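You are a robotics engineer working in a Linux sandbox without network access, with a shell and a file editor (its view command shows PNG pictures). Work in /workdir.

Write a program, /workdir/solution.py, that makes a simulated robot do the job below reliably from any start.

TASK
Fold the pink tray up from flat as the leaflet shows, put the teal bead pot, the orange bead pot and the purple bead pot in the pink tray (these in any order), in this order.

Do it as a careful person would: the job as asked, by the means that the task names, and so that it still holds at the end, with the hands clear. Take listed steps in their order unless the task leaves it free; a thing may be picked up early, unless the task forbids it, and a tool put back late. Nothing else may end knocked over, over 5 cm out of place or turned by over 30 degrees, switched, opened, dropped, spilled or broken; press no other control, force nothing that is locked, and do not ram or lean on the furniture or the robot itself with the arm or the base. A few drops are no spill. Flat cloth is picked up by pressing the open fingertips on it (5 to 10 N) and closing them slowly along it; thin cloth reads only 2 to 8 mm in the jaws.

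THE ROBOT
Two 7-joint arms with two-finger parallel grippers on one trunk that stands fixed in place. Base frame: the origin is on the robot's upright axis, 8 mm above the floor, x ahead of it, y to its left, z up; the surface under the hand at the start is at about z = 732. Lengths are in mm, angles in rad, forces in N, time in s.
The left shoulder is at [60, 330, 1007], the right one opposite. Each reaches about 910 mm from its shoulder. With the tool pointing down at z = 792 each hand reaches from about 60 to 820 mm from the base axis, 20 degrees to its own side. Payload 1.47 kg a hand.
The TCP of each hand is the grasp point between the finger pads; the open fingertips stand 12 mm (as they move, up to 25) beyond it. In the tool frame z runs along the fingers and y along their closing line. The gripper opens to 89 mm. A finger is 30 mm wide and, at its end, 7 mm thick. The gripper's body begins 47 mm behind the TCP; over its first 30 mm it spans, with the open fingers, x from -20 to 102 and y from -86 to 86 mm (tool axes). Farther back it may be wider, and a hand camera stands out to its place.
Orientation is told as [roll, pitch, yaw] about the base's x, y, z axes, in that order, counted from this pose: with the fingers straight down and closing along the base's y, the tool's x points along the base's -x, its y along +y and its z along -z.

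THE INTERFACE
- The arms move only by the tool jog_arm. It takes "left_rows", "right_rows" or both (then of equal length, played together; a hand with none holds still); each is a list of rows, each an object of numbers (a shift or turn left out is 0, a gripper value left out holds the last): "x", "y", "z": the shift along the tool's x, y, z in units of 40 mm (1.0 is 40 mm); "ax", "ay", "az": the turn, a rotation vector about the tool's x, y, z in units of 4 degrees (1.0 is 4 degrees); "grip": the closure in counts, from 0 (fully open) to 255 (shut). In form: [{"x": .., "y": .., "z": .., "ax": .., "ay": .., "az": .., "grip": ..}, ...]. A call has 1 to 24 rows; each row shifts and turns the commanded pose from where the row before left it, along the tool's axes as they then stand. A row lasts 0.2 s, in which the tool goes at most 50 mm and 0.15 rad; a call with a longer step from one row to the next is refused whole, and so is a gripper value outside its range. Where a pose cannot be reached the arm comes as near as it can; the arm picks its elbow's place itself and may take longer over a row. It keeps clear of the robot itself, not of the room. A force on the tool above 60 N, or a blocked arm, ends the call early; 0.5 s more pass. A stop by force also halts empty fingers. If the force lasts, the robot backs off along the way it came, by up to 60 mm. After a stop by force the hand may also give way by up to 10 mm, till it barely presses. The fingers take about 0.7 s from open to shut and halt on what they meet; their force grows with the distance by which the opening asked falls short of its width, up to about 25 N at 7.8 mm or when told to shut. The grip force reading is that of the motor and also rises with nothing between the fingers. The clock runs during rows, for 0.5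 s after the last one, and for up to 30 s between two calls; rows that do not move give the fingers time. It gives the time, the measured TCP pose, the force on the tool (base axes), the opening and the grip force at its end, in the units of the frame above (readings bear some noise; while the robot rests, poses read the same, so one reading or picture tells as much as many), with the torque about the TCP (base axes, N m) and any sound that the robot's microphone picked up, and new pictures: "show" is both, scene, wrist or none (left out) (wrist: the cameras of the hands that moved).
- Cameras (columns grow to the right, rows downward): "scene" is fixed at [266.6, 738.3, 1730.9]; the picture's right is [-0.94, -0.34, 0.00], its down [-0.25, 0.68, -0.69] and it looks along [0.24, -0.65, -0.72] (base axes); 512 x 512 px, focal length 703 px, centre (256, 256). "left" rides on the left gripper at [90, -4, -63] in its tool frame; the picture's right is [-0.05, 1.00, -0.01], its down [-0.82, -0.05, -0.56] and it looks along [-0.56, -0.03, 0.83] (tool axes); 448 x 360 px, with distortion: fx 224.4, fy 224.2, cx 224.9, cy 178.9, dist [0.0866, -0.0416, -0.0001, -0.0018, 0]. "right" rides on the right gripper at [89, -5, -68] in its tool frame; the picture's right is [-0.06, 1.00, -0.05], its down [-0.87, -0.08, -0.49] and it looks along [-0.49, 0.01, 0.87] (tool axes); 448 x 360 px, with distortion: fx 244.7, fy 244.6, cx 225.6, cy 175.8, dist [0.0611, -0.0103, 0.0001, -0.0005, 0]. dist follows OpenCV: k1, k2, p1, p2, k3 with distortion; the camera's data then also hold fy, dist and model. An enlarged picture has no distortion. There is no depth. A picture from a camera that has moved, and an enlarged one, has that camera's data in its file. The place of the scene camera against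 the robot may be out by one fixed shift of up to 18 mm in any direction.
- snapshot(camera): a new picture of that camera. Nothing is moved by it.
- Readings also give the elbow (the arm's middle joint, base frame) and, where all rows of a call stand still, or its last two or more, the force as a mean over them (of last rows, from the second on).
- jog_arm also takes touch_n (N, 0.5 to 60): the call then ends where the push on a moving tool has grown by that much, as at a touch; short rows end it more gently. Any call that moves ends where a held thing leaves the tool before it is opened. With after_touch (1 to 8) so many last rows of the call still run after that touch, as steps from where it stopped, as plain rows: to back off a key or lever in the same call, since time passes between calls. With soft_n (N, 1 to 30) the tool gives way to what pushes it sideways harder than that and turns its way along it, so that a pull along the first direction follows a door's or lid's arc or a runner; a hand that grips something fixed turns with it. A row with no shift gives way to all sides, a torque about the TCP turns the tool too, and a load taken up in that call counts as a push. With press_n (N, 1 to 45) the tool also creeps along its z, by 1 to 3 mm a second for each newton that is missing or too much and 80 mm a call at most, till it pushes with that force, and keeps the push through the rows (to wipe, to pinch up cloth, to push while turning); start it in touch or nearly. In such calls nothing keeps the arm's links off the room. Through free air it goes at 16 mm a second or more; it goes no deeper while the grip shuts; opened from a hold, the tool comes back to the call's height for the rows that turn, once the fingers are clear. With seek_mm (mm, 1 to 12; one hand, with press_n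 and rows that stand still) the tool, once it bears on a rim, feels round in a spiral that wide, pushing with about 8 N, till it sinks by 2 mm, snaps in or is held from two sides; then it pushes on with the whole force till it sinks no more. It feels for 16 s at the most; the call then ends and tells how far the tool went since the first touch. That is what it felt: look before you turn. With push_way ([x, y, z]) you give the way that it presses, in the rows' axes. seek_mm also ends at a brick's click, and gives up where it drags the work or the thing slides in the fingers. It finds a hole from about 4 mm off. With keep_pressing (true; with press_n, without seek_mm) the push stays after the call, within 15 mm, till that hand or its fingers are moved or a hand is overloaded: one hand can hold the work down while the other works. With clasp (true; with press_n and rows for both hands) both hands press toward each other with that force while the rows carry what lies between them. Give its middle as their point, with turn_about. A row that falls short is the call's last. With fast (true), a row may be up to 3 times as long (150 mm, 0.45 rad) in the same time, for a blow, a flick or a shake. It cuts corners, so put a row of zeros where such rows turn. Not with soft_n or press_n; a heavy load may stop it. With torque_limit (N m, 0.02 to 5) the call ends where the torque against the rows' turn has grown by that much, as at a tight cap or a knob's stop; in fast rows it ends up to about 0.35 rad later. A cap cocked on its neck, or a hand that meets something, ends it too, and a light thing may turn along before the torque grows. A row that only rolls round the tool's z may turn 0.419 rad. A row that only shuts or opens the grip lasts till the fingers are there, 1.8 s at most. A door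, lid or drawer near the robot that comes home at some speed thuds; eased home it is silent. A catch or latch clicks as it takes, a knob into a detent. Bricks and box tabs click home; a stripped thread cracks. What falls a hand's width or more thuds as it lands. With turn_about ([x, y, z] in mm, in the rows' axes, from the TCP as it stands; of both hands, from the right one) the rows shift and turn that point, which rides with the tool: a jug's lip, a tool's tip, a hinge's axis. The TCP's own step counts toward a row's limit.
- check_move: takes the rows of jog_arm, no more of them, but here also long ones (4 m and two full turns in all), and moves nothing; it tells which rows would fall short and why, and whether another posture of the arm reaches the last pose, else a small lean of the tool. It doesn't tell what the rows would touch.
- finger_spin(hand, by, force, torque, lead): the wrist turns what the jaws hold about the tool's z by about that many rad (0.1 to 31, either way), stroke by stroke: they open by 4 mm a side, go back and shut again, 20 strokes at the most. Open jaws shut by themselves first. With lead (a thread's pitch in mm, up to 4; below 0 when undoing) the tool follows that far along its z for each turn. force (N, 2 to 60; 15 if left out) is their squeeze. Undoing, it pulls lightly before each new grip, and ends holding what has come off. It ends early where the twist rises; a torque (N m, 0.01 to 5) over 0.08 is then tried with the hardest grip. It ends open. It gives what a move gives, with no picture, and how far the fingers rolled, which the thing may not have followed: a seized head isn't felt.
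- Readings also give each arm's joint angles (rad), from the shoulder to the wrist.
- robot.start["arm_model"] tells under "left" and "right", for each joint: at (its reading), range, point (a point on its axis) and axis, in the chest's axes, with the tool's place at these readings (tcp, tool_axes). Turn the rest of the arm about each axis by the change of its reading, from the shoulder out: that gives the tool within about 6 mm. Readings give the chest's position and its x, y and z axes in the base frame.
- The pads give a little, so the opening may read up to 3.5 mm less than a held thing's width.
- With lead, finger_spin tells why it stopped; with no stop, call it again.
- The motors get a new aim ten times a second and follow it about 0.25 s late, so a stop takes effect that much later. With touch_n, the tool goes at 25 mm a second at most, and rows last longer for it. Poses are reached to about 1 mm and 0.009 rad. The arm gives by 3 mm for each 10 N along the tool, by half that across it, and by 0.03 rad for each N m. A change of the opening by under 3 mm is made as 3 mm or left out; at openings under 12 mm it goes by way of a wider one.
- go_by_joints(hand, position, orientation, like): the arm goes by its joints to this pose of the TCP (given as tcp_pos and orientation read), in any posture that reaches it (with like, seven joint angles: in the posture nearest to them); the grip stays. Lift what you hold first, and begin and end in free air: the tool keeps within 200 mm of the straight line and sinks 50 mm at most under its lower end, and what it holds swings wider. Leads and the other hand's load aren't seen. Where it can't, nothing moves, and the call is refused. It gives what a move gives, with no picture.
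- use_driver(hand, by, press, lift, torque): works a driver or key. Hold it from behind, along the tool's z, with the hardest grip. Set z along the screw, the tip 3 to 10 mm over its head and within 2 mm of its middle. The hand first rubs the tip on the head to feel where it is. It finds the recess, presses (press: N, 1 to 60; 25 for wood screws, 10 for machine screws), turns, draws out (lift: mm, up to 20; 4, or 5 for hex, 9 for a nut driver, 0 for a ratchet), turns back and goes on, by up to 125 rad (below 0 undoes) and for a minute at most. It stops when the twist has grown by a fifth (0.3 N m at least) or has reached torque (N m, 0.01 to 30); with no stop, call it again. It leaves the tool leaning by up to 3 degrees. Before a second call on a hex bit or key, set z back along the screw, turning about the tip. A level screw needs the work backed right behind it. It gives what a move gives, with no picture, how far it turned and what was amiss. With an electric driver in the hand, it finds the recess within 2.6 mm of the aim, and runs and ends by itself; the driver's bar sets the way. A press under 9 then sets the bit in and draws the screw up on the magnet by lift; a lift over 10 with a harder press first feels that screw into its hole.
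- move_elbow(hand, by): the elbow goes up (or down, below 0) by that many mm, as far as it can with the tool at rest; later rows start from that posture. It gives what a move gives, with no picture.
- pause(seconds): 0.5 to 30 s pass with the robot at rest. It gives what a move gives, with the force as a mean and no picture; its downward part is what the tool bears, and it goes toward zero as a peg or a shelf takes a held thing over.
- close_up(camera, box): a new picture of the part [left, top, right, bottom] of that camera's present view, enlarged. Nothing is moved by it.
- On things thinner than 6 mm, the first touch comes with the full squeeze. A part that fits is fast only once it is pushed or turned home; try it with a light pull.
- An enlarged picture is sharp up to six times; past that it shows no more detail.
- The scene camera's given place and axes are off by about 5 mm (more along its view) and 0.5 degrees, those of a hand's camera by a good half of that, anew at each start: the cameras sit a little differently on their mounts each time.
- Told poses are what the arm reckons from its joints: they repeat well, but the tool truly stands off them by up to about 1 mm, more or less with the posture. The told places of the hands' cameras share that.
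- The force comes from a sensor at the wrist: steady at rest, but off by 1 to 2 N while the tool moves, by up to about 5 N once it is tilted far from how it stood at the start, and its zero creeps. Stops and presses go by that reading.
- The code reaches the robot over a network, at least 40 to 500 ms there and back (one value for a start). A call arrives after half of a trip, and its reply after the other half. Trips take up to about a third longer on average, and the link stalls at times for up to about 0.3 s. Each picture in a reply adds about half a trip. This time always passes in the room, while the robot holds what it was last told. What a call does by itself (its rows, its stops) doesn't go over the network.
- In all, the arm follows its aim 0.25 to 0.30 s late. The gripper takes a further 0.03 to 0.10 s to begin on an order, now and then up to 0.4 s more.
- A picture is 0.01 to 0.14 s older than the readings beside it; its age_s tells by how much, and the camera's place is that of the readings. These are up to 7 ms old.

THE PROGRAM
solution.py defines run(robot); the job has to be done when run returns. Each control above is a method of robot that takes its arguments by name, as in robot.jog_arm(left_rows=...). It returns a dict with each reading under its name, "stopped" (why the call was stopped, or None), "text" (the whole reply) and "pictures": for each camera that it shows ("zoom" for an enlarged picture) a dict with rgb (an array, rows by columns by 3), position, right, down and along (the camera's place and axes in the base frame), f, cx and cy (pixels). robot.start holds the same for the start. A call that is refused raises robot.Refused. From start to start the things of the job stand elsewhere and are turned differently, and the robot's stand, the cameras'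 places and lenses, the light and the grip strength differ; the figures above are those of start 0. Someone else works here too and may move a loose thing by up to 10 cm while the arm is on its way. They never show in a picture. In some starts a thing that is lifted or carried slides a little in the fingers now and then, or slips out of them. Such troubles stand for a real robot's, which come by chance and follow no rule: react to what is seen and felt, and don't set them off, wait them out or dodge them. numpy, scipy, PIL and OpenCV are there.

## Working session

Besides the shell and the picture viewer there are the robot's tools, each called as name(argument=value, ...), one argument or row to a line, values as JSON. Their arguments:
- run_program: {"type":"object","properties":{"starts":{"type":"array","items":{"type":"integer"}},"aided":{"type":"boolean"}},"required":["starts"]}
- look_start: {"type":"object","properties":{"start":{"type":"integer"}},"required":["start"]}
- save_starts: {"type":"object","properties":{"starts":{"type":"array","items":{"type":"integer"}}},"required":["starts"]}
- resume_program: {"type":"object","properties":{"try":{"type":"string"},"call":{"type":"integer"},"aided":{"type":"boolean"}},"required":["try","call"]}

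Start 0 reads:
time_s: 0.0
left_tcp_pos: [437.4, 150.9, 1034.6]
left_orientation: [0.0, 0.0, 0.002]
left_ft_force: [0.0, 0.0, 0.0]
left_torque: [0.0, 0.0, 0.0]
left_grip_width: 88.8
left_finger_force: 0.1
left_joint angles: [0.855, -0.222, -0.372, 2.065, -0.084, 1.286, -2.625]
left_elbow: [62.9, 354.9, 1304.1]
right_tcp_pos: [499.5, -374.6, 975.3]
right_orientation: [0.0, 0.0, 0.002]
right_ft_force: [0.0, 0.0, 0.0]
right_torque: [0.0, 0.0, 0.0]
right_grip_width: 88.8
right_finger_force: 0.1
right_joint angles: [-1.299, -0.237, 1.119, 2.119, 0.236, 1.138, 2.85]
right_elbow: [93.0, -272.0, 1297.0]
chest position: [-0.1, 0.0, 1006.9]
chest axes: [[1.0, 0.0004, 0.0], [-0.0004, 1.0, 0.0], [0.0, 0.0, 1.0]]
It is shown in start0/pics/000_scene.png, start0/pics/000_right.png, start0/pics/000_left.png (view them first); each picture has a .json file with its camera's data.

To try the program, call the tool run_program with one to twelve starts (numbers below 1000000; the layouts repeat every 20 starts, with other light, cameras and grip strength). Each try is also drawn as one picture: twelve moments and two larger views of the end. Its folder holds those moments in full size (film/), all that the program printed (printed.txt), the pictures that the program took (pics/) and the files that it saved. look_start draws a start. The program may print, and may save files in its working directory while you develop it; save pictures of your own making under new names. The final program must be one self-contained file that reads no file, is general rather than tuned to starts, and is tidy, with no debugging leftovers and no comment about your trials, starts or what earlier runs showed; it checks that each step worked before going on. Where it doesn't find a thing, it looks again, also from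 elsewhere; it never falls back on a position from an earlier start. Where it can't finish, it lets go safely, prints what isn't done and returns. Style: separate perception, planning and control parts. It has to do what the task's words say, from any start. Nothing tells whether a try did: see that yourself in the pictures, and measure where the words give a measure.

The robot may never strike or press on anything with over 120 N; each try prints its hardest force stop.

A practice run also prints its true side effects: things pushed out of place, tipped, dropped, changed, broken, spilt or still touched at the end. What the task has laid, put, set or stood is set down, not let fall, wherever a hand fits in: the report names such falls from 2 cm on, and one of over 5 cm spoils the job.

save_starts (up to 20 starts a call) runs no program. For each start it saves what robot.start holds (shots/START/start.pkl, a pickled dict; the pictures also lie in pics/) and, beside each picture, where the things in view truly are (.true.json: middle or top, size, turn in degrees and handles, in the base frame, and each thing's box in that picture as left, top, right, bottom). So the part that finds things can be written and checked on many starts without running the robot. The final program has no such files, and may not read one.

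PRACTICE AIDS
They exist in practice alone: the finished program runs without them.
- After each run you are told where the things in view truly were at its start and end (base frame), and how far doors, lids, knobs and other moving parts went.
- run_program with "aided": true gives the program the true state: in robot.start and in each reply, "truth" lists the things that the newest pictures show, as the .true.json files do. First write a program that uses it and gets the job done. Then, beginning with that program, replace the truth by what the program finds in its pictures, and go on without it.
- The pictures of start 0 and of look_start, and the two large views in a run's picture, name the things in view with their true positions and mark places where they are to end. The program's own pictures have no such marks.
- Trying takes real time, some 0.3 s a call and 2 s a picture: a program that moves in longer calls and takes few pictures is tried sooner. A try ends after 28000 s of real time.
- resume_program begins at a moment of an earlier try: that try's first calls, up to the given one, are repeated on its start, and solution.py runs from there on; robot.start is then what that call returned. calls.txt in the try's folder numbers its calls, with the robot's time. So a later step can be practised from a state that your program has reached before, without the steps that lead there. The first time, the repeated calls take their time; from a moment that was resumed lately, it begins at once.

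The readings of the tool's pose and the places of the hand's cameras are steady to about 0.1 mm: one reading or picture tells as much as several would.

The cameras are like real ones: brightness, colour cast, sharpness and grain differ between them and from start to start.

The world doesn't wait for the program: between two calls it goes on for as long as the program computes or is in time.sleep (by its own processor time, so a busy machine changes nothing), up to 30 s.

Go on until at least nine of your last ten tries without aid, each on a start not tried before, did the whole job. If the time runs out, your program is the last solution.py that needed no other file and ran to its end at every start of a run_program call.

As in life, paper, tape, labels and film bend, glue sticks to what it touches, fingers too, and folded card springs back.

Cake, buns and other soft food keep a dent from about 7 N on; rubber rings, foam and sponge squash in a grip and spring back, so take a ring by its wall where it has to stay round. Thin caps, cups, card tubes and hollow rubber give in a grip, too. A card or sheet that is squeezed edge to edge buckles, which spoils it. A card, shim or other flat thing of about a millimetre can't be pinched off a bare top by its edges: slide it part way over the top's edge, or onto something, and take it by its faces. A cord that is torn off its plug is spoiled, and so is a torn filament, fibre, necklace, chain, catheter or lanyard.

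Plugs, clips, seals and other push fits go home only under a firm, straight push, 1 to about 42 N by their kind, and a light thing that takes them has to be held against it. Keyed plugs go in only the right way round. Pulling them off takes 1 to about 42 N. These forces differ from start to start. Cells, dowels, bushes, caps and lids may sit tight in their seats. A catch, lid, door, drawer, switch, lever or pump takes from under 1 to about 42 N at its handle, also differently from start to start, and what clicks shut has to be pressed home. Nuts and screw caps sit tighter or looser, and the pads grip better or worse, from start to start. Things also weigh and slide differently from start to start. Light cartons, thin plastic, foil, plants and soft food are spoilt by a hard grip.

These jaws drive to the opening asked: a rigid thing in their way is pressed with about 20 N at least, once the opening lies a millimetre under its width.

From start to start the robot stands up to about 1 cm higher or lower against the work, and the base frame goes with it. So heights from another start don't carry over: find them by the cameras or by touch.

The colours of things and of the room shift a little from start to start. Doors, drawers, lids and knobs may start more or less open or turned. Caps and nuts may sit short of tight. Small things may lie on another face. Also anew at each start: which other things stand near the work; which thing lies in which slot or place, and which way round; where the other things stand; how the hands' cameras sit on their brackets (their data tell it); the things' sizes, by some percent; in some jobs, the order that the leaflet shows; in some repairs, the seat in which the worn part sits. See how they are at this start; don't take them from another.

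```bash
cd /workdir && ls -laR . | head -50 && cat start0/pics/*.json && nproc && free -g
```

```text
.:
total 16
drwxr-xr-x  4 agent agent 4096 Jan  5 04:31 .
drwxr-xr-x 22 root  root  4096 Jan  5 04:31 ..
drwxr-xr-x  2 agent agent 4096 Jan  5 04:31 pics
drwxr-xr-x  3 agent agent 4096 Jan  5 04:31 start0

./pics:
total 8
drwxr-xr-x 2 agent agent 4096 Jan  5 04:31 .
drwxr-xr-x 4 agent agent 4096 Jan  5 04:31 ..

./start0:
total 12
drwxr-xr-x 3 agent agent 4096 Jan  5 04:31 .
drwxr-xr-x 4 agent agent 4096 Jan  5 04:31 ..
drwxr-xr-x 2 agent agent 4096 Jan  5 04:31 pics

./start0/pics:
total 804
drwxr-xr-x 2 agent agent   4096 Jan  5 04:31 .
drwxr-xr-x 3 agent agent   4096 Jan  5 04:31 ..
-rw-r--r-- 1 agent agent    277 Jan  1  1970 000_left.json
-rw-r--r-- 1 agent agent 214355 Jan  1  1970 000_left.png
-rw-r--r-- 1 agent agent    276 Jan  1  1970 000_right.json
-rw-r--r-- 1 agent agent 217268 Jan  1  1970 000_right.png
-rw-r--r-- 1 agent agent    194 Jan  1  1970 000_scene.json
-rw-r--r-- 1 agent agent 360890 Jan  1  1970 000_scene.png
{"position": [348.2, 148.0, 1098.6], "right": [0.0534, 0.9986, 0.0057], "down": [0.8236, -0.0472, 0.5654], "along": [0.5648, -0.0255, -0.8249], "f": 224.4, "cx": 224.9, "cy": 178.9, "fy": 224.2, "dist": [0.0866, -0.0416, -0.0001, -0.0018, 0], "model": "radial", "age_s": 0.082}{"position": [411.0, -379.3, 1045.2], "right": [0.0609, 0.9968, 0.0517], "down": [0.8687, -0.0784, 0.4891], "along": [0.4916, 0.0151, -0.8707], "f": 244.7, "cx": 225.6, "cy": 175.8, "fy": 244.6, "dist": [0.0611, -0.0103, 0.0001, -0.0005, 0], "model": "radial", "age_s": 0.107}{"position": [266.6, 738.3, 1730.9], "right": [-0.9388, -0.3446, 0.0], "down": [-0.2485, 0.677, -0.6928], "along": [0.2387, -0.6504, -0.7211], "f": 703.4, "cx": 256.0, "cy": 256.0, "age_s": 0.1}2
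               total        used        free      shared  buff/cache   available
Mem:               3           0           3           0           0           3
Swap:              0           0           0
```

View /workdir/start0/pics/000_scene.png

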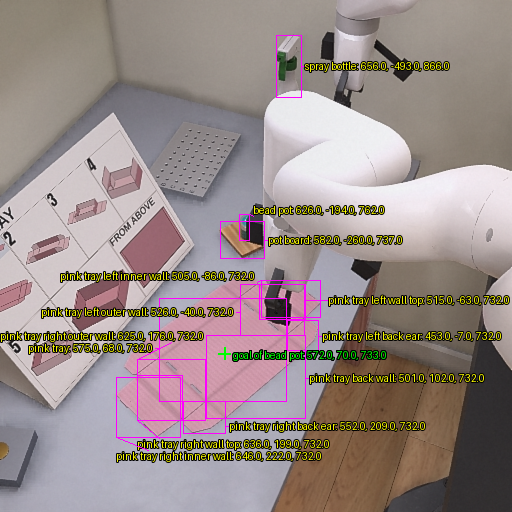

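View /workdir/start0/pics/000_left.png

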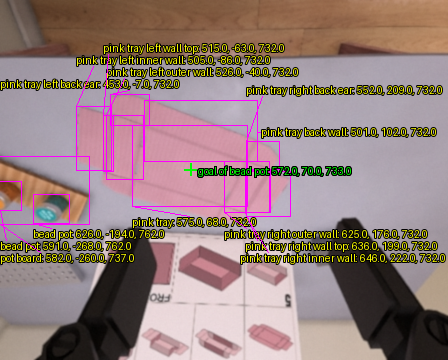

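View /workdir/start0/pics/000_right.png

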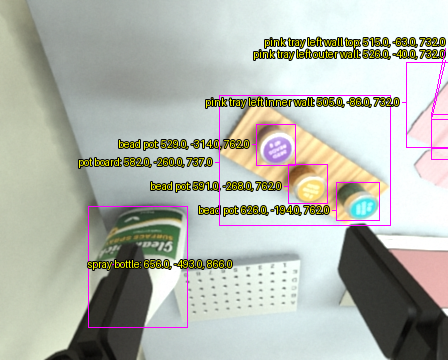

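save_starts(
  starts=[0,1,2,3,4,5,6,7,8,9,10,11,12,13,14,15,16,17,18,19],
)

```text
shots/0: start.pkl, pics/000_scene.true.json, pics/000_right.true.json, pics/000_left.true.json
shots/1: start.pkl, pics/000_scene.true.json, pics/000_right.true.json, pics/000_left.true.json
shots/2: start.pkl, pics/000_scene.true.json, pics/000_right.true.json, pics/000_left.true.json
shots/3: start.pkl, pics/000_scene.true.json, pics/000_right.true.json, pics/000_left.true.json
shots/4: start.pkl, pics/000_scene.true.json, pics/000_right.true.json, pics/000_left.true.json
shots/5: start.pkl, pics/000_scene.true.json, pics/000_right.true.json, pics/000_left.true.json
shots/6: start.pkl, pics/000_scene.true.json, pics/000_right.true.json, pics/000_left.true.json
shots/7: start.pkl, pics/000_scene.true.json, pics/000_right.true.json, pics/000_left.true.json
shots/8: start.pkl, pics/000_scene.true.json, pics/000_right.true.json, pics/000_left.true.json
shots/9: start.pkl, pics/000_scene.true.json, pics/000_right.true.json, pics/000_left.true.json
shots/10: start.pkl, pics/000_scene.true.json, pics/000_right.true.json, pics/000_left.true.json
shots/11: start.pkl, pics/000_scene.true.json, pics/000_right.true.json, pics/000_left.true.json
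shots/12: start.pkl, pics/000_scene.true.json, pics/000_right.true.json, pics/000_left.true.json
shots/13: start.pkl, pics/000_scene.true.json, pics/000_right.true.json, pics/000_left.true.json
shots/14: start.pkl, pics/000_scene.true.json, pics/000_right.true.json, pics/000_left.true.json
shots/15: start.pkl, pics/000_scene.true.json, pics/000_right.true.json, pics/000_left.true.json
shots/16: start.pkl, pics/000_scene.true.json, pics/000_right.true.json, pics/000_left.true.json
shots/17: start.pkl, pics/000_scene.true.json, pics/000_right.true.json, pics/000_left.true.json
shots/18: start.pkl, pics/000_scene.true.json, pics/000_right.true.json, pics/000_left.true.json
shots/19: start.pkl, pics/000_scene.true.json, pics/000_right.true.json, pics/000_left.true.json
```

```bash
cd /workdir && ls -la shots/0 shots/0/pics && cat shots/0/pics/000_scene.true.json && python3 -c "
import pickle
d=pickle.load(open('shots/0/start.pkl','rb'))
for k,v in d.items():
    if k=='pictures':
        for c,p in v.items():
            print(c,{kk:(vv if kk!='rgb' else vv.shape) for kk,vv in p.items()})
    else: print(k,v)
"; python3 -V; pip list 2>/dev/null
```

```text
shots/0:
total 1732
drwxr-xr-x  3 agent agent    4096 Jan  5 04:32 .
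drwxr-xr-x 22 agent agent    4096 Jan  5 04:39 ..
drwxr-xr-x  2 agent agent    4096 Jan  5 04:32 pics
-rw-r--r--  1 agent agent 1758971 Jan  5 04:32 start.pkl

shots/0/pics:
total 772
drwxr-xr-x 2 agent agent   4096 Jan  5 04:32 .
drwxr-xr-x 3 agent agent   4096 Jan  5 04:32 ..
-rw-r--r-- 1 agent agent    277 Jan  1  1970 000_left.json
-rw-r--r-- 1 agent agent 192694 Jan  1  1970 000_left.png
-rw-r--r-- 1 agent agent   3161 Jan  1  1970 000_left.true.json
-rw-r--r-- 1 agent agent    276 Jan  1  1970 000_right.json
-rw-r--r-- 1 agent agent 209417 Jan  1  1970 000_right.png
-rw-r--r-- 1 agent agent   3021 Jan  1  1970 000_right.true.json
-rw-r--r-- 1 agent agent    194 Jan  1  1970 000_scene.json
-rw-r--r-- 1 agent agent 347421 Jan  1  1970 000_scene.png
-rw-r--r-- 1 agent agent   3167 Jan  1  1970 000_scene.true.json
{"time_s": 0.0, "things": [{"name": "pink tray", "centre": [575.0, 68.0, 732.0], "size": [191.0, 117.0, 2.0], "yaw": 65.0, "tilt": 0, "foot_top_z": [731.0, 733.0], "box": [159, 298, 286, 401]}, {"name": "bead pot", "centre": [626.0, -194.0, 762.0], "size": [42.0, 42.0, 37.0], "yaw": -170.0, "tilt": 0, "foot_top_z": [743.0, 780.0], "box": [239, 214, 249, 240]}, {"name": "pink tray inside", "top": [572.0, 70.0, 733.0], "size": [152.0, 91.0], "yaw": 65.0}, {"name": "bead pot", "centre": [591.0, -268.0, 762.0], "size": [42.0, 42.0, 37.0], "yaw": 69.0, "tilt": 0, "foot_top_z": [743.0, 780.0]}, {"name": "bead pot", "centre": [529.0, -314.0, 762.0], "size": [42.0, 42.0, 37.0], "yaw": -66.0, "tilt": 0, "foot_top_z": [743.0, 780.0]}, {"name": "spray bottle", "centre": [656.0, -493.0, 866.0], "size": [111.0, 58.0, 270.0], "yaw": -91.0, "tilt": 0, "foot_top_z": [731.0, 1001.0], "box": [276, 35, 301, 97]}, {"name": "pot board", "centre": [582.0, -260.0, 737.0], "size": [85.0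, 245.0, 12.0], "yaw": 144.0, "tilt": 0, "foot_top_z": [731.0, 743.0], "box": [220, 221, 264, 258]}, {"name": "pink tray back wall", "centre": [501.0, 102.0, 732.0], "moves": "turns", "axis": [0.42, 0.91, 0.0], "pivot": [522.0, 92.0, 732.0], "now": -0.0, "shut_open": [90.0, 0.0], "box": [206, 335, 305, 418]}, {"name": "pink tray right back ear", "centre": [552.0, 209.0, 732.0], "handles": [[565.0, 227.0, 732.0]], "moves": "turns", "axis": [0.91, -0.42, 0.0], "pivot": [540.0, 187.0, 732.0], "now": -0.0, "shut_open": [90.0, 0.0], "box": [183, 401, 225, 433]}, {"name": "pink tray left back ear", "centre": [453.0, -7.0, 732.0], "handles": [[448.0, -27.0, 732.0]], "moves": "turns", "axis": [-0.91, 0.42, 0.0], "pivot": [462.0, 17.0, 732.0], "now": 0.0, "shut_open": [90.0, 0.0], "box": [287, 320, 318, 350]}, {"name": "pink tray right outer wall", "centre": [625.0, 176.0, 732.0], "moves": "turns", "axis": [0.91, -0.42, 0.0], "pivot": [615.0, 155.0, 732.0], "now": 0.0, "shut_open": [90.0, 0.0], "box": [137, 359, 205, 420]}, {"name": "pink tray right wall top", "centre": [636.0, 199.0, 732.0], "moves": "turns", "axis": [0.91, -0.42, 0.0], "pivot": [635.0, 197.0, 732.0], "now": -0.0, "shut_open": [90.0, 0.0], "box": [137, 375, 182, 420]}, {"name": "pink tray left outer wall", "centre": [526.0, -40.0, 732.0], "moves": "turns", "axis": [-0.91, 0.42, 0.0], "pivot": [535.0, -19.0, 732.0], "now": 0.0, "shut_open": [90.0, 0.0], "box": [240, 284, 304, 335]}, {"name": "pink tray right inner wall", "centre": [646.0, 222.0, 732.0], "handles": [[652.0, 235.0, 732.0]], "moves": "turns", "axis": [0.91, -0.42, 0.0], "pivot": [637.0, 201.0, 732.0], "now": -0.0, "shut_open": [90.0, 0.0], "box": [116, 377, 180, 437]}, {"name": "pink tray left inner wall", "centre": [505.0, -86.0, 732.0], "handles":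 [[499.0, -99.0, 732.0]], "moves": "turns", "axis": [-0.91, 0.42, 0.0], "pivot": [514.0, -65.0, 732.0], "now": -0.0, "shut_open": [90.0, 0.0], "box": [261, 280, 320, 317]}, {"name": "pink tray left wall top", "centre": [515.0, -63.0, 732.0], "moves": "turns", "axis": [-0.91, 0.42, 0.0], "pivot": [516.0, -61.0, 732.0], "now": -0.0, "shut_open": [90.0, 0.0], "box": [259, 284, 305, 319]}]}stopped None
text time_s: 0.0
left_tcp_pos: [437.4, 150.9, 1034.6]
left_orientation: [0.0, 0.0, 0.002]
left_ft_force: [0.0, 0.0, 0.0]
left_torque: [0.0, 0.0, 0.0]
left_grip_width: 88.8
left_finger_force: 0.1
left_joint angles: [0.855, -0.222, -0.372, 2.065, -0.084, 1.286, -2.625]
left_elbow: [62.9, 354.9, 1304.1]
right_tcp_pos: [499.5, -374.6, 975.3]
right_orientation: [0.0, 0.0, 0.002]
right_ft_force: [0.0, 0.0, 0.0]
right_torque: [0.0, 0.0, 0.0]
right_grip_width: 88.8
right_finger_force: 0.1
right_joint angles: [-1.299, -0.237, 1.119, 2.119, 0.236, 1.138, 2.85]
right_elbow: [93.0, -272.0, 1297.0]
chest position: [-0.1, 0.0, 1006.9]
chest axes: [[1.0, 0.0004, 0.0], [-0.0004, 1.0, 0.0], [0.0, 0.0, 1.0]]
time_s 0.0
left_tcp_pos [437.4, 150.9, 1034.6]
left_orientation [0.0, 0.0, 0.002]
left_ft_force [0.0, 0.0, 0.0]
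left_torque [0.0, 0.0, 0.0]
left_grip_width 88.8
left_finger_force 0.1
left_joint angles [0.855, -0.222, -0.372, 2.065, -0.084, 1.286, -2.625]
left_elbow [62.9, 354.9, 1304.1]
right_tcp_pos [499.5, -374.6, 975.3]
right_orientation [0.0, 0.0, 0.002]
right_ft_force [0.0, 0.0, 0.0]
right_torque [0.0, 0.0, 0.0]
right_grip_width 88.8
right_finger_force 0.1
right_joint angles [-1.299, -0.237, 1.119, 2.119, 0.236, 1.138, 2.85]
right_elbow [93.0, -272.0, 1297.0]
chest position [-0.1, 0.0, 1006.9]
chest axes [[1.0, 0.0004, 0.0], [-0.0004, 1.0, 0.0], [0.0, 0.0, 1.0]]
scene {'position': array([ 266.6,  738.3, 1730.9]), 'right': array([-0.9388, -0.3446,  0.    ]), 'down': array([-0.2485,  0.677 , -0.6928]), 'along': array([ 0.2387, -0.6504, -0.7211]), 'f': 703.4, 'cx': 256.0, 'cy': 256.0, 'age_s': 0.1, 'rgb': (512, 512, 3)}
right {'position': array([ 411. , -379.3, 1045.2]), 'right': array([0.0609, 0.9968, 0.0517]), 'down': array([ 0.8687, -0.0784,  0.4891]), 'along': array([ 0.4916,  0.0151, -0.8707]), 'f': 244.7, 'cx': 225.6, 'cy': 175.8, 'fy': 244.6, 'dist': array([ 0.0611, -0.0103,  0.0001, -0.0005,  0.    ]), 'model': 'radial', 'age_s': 0.107, 'rgb': (360, 448, 3)}
left {'position': array([ 348.2,  148. , 1098.6]), 'right': array([0.0534, 0.9986, 0.0057]), 'down': array([ 0.8236, -0.0472,  0.5654]), 'along': array([ 0.5648, -0.0255, -0.8249]), 'f': 224.4, 'cx': 224.9, 'cy': 178.9, 'fy': 224.2, 'dist': array([ 0.0866, -0.0416, -0.0001, -0.0018,  0.    ]), 'model': 'radial', 'age_s': 0.082, 'rgb': (360, 448, 3)}
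arm_model {'left': {'at': [0.85539, -0.22218, -0.3721, 2.06438, -0.08343, 1.28578, -2.62532], 'range': [[-3.05433, 3.05433], [-2.02458, 2.05949], [-3.05433, 3.05433], [-0.05236, 3.15905], [-3.05433, 3.05433], [-1.65806, 3.10669], [-3.05433, 3.05433]], 'point': [[60.0, 330.0, 0.0], [60.0, 330.0, 0.0], [17.7, 378.7, 285.8], [63.3, 355.2, 296.6], [371.4, 188.2, 274.3], [371.4, 188.2, 274.3], [437.5, 150.8, 177.3]], 'axis': [[0.0, 0.0, -1.0], [0.7549, 0.6559, 0.0], [0.1445, -0.1663, -0.9754], [0.4706, 0.8787, -0.0801], [-0.835, 0.4729, 0.2813], [0.4928, 0.8702, -0.0001], [0.0002, 0.0, 1.0]], 'slides': [False, False, False, False, False, False, False], 'tcp': [437.5, 150.8, 27.5], 'tool_axes': [[-1.0, -0.0009, 0.0002], [-0.0009, 1.0, 0.0], [-0.0002, 0.0, -1.0]]}, 'right': {'at': [-1.29818, -0.23719, 1.11945, 2.11848, 0.23527, 1.13883, 2.851], 'range': [[-3.05433, 3.05433], [-2.02458, 2.05949], [-3.05433, 3.05433], [-0.05236, 3.15905], [-3.05433, 3.05433], [-1.65806, 3.10669], [-3.05433, 3.05433]], 'point': [[60.0, -330.0, 0.0], [60.0, -330.0, 0.0], [41.5, -263.7, 284.8], [93.0, -272.4, 290.2], [426.4, -353.0, 215.3], [426.4, -353.0, 215.3], [499.3, -374.7, 118.3]], 'axis': [[0.0, 0.0, 1.0], [0.963, 0.2693, 0.0], [-0.0633, 0.2262, 0.972], [0.1845, 0.9598, -0.2114], [0.8703, -0.2595, -0.4186], [0.2858, 0.9583, 0.0002], [0.0002, 0.0002, -1.0]], 'slides': [False, False, False, False, False, False, False], 'tcp': [499.3, -374.7, -31.5], 'tool_axes': [[-1.0, -0.0008, -0.0002], [-0.0008, 1.0, 0.0002], [0.0002, 0.0002, -1.0]]}}
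Python 3.13.15
```

```bash
cd /workdir && mkdir -p dev && python3 -c "
from PIL import Image
for part in range(2):
    W=Image.new('RGB',(4*512,3*512))
    for i in range(10):
        W.paste(Image.open(f'shots/{part*10+i}/pics/000_scene.png'),((i%4)*512,(i//4)*512))
    W.save(f'dev/scenes{part}.png')
"
```

```text
(no output)
```

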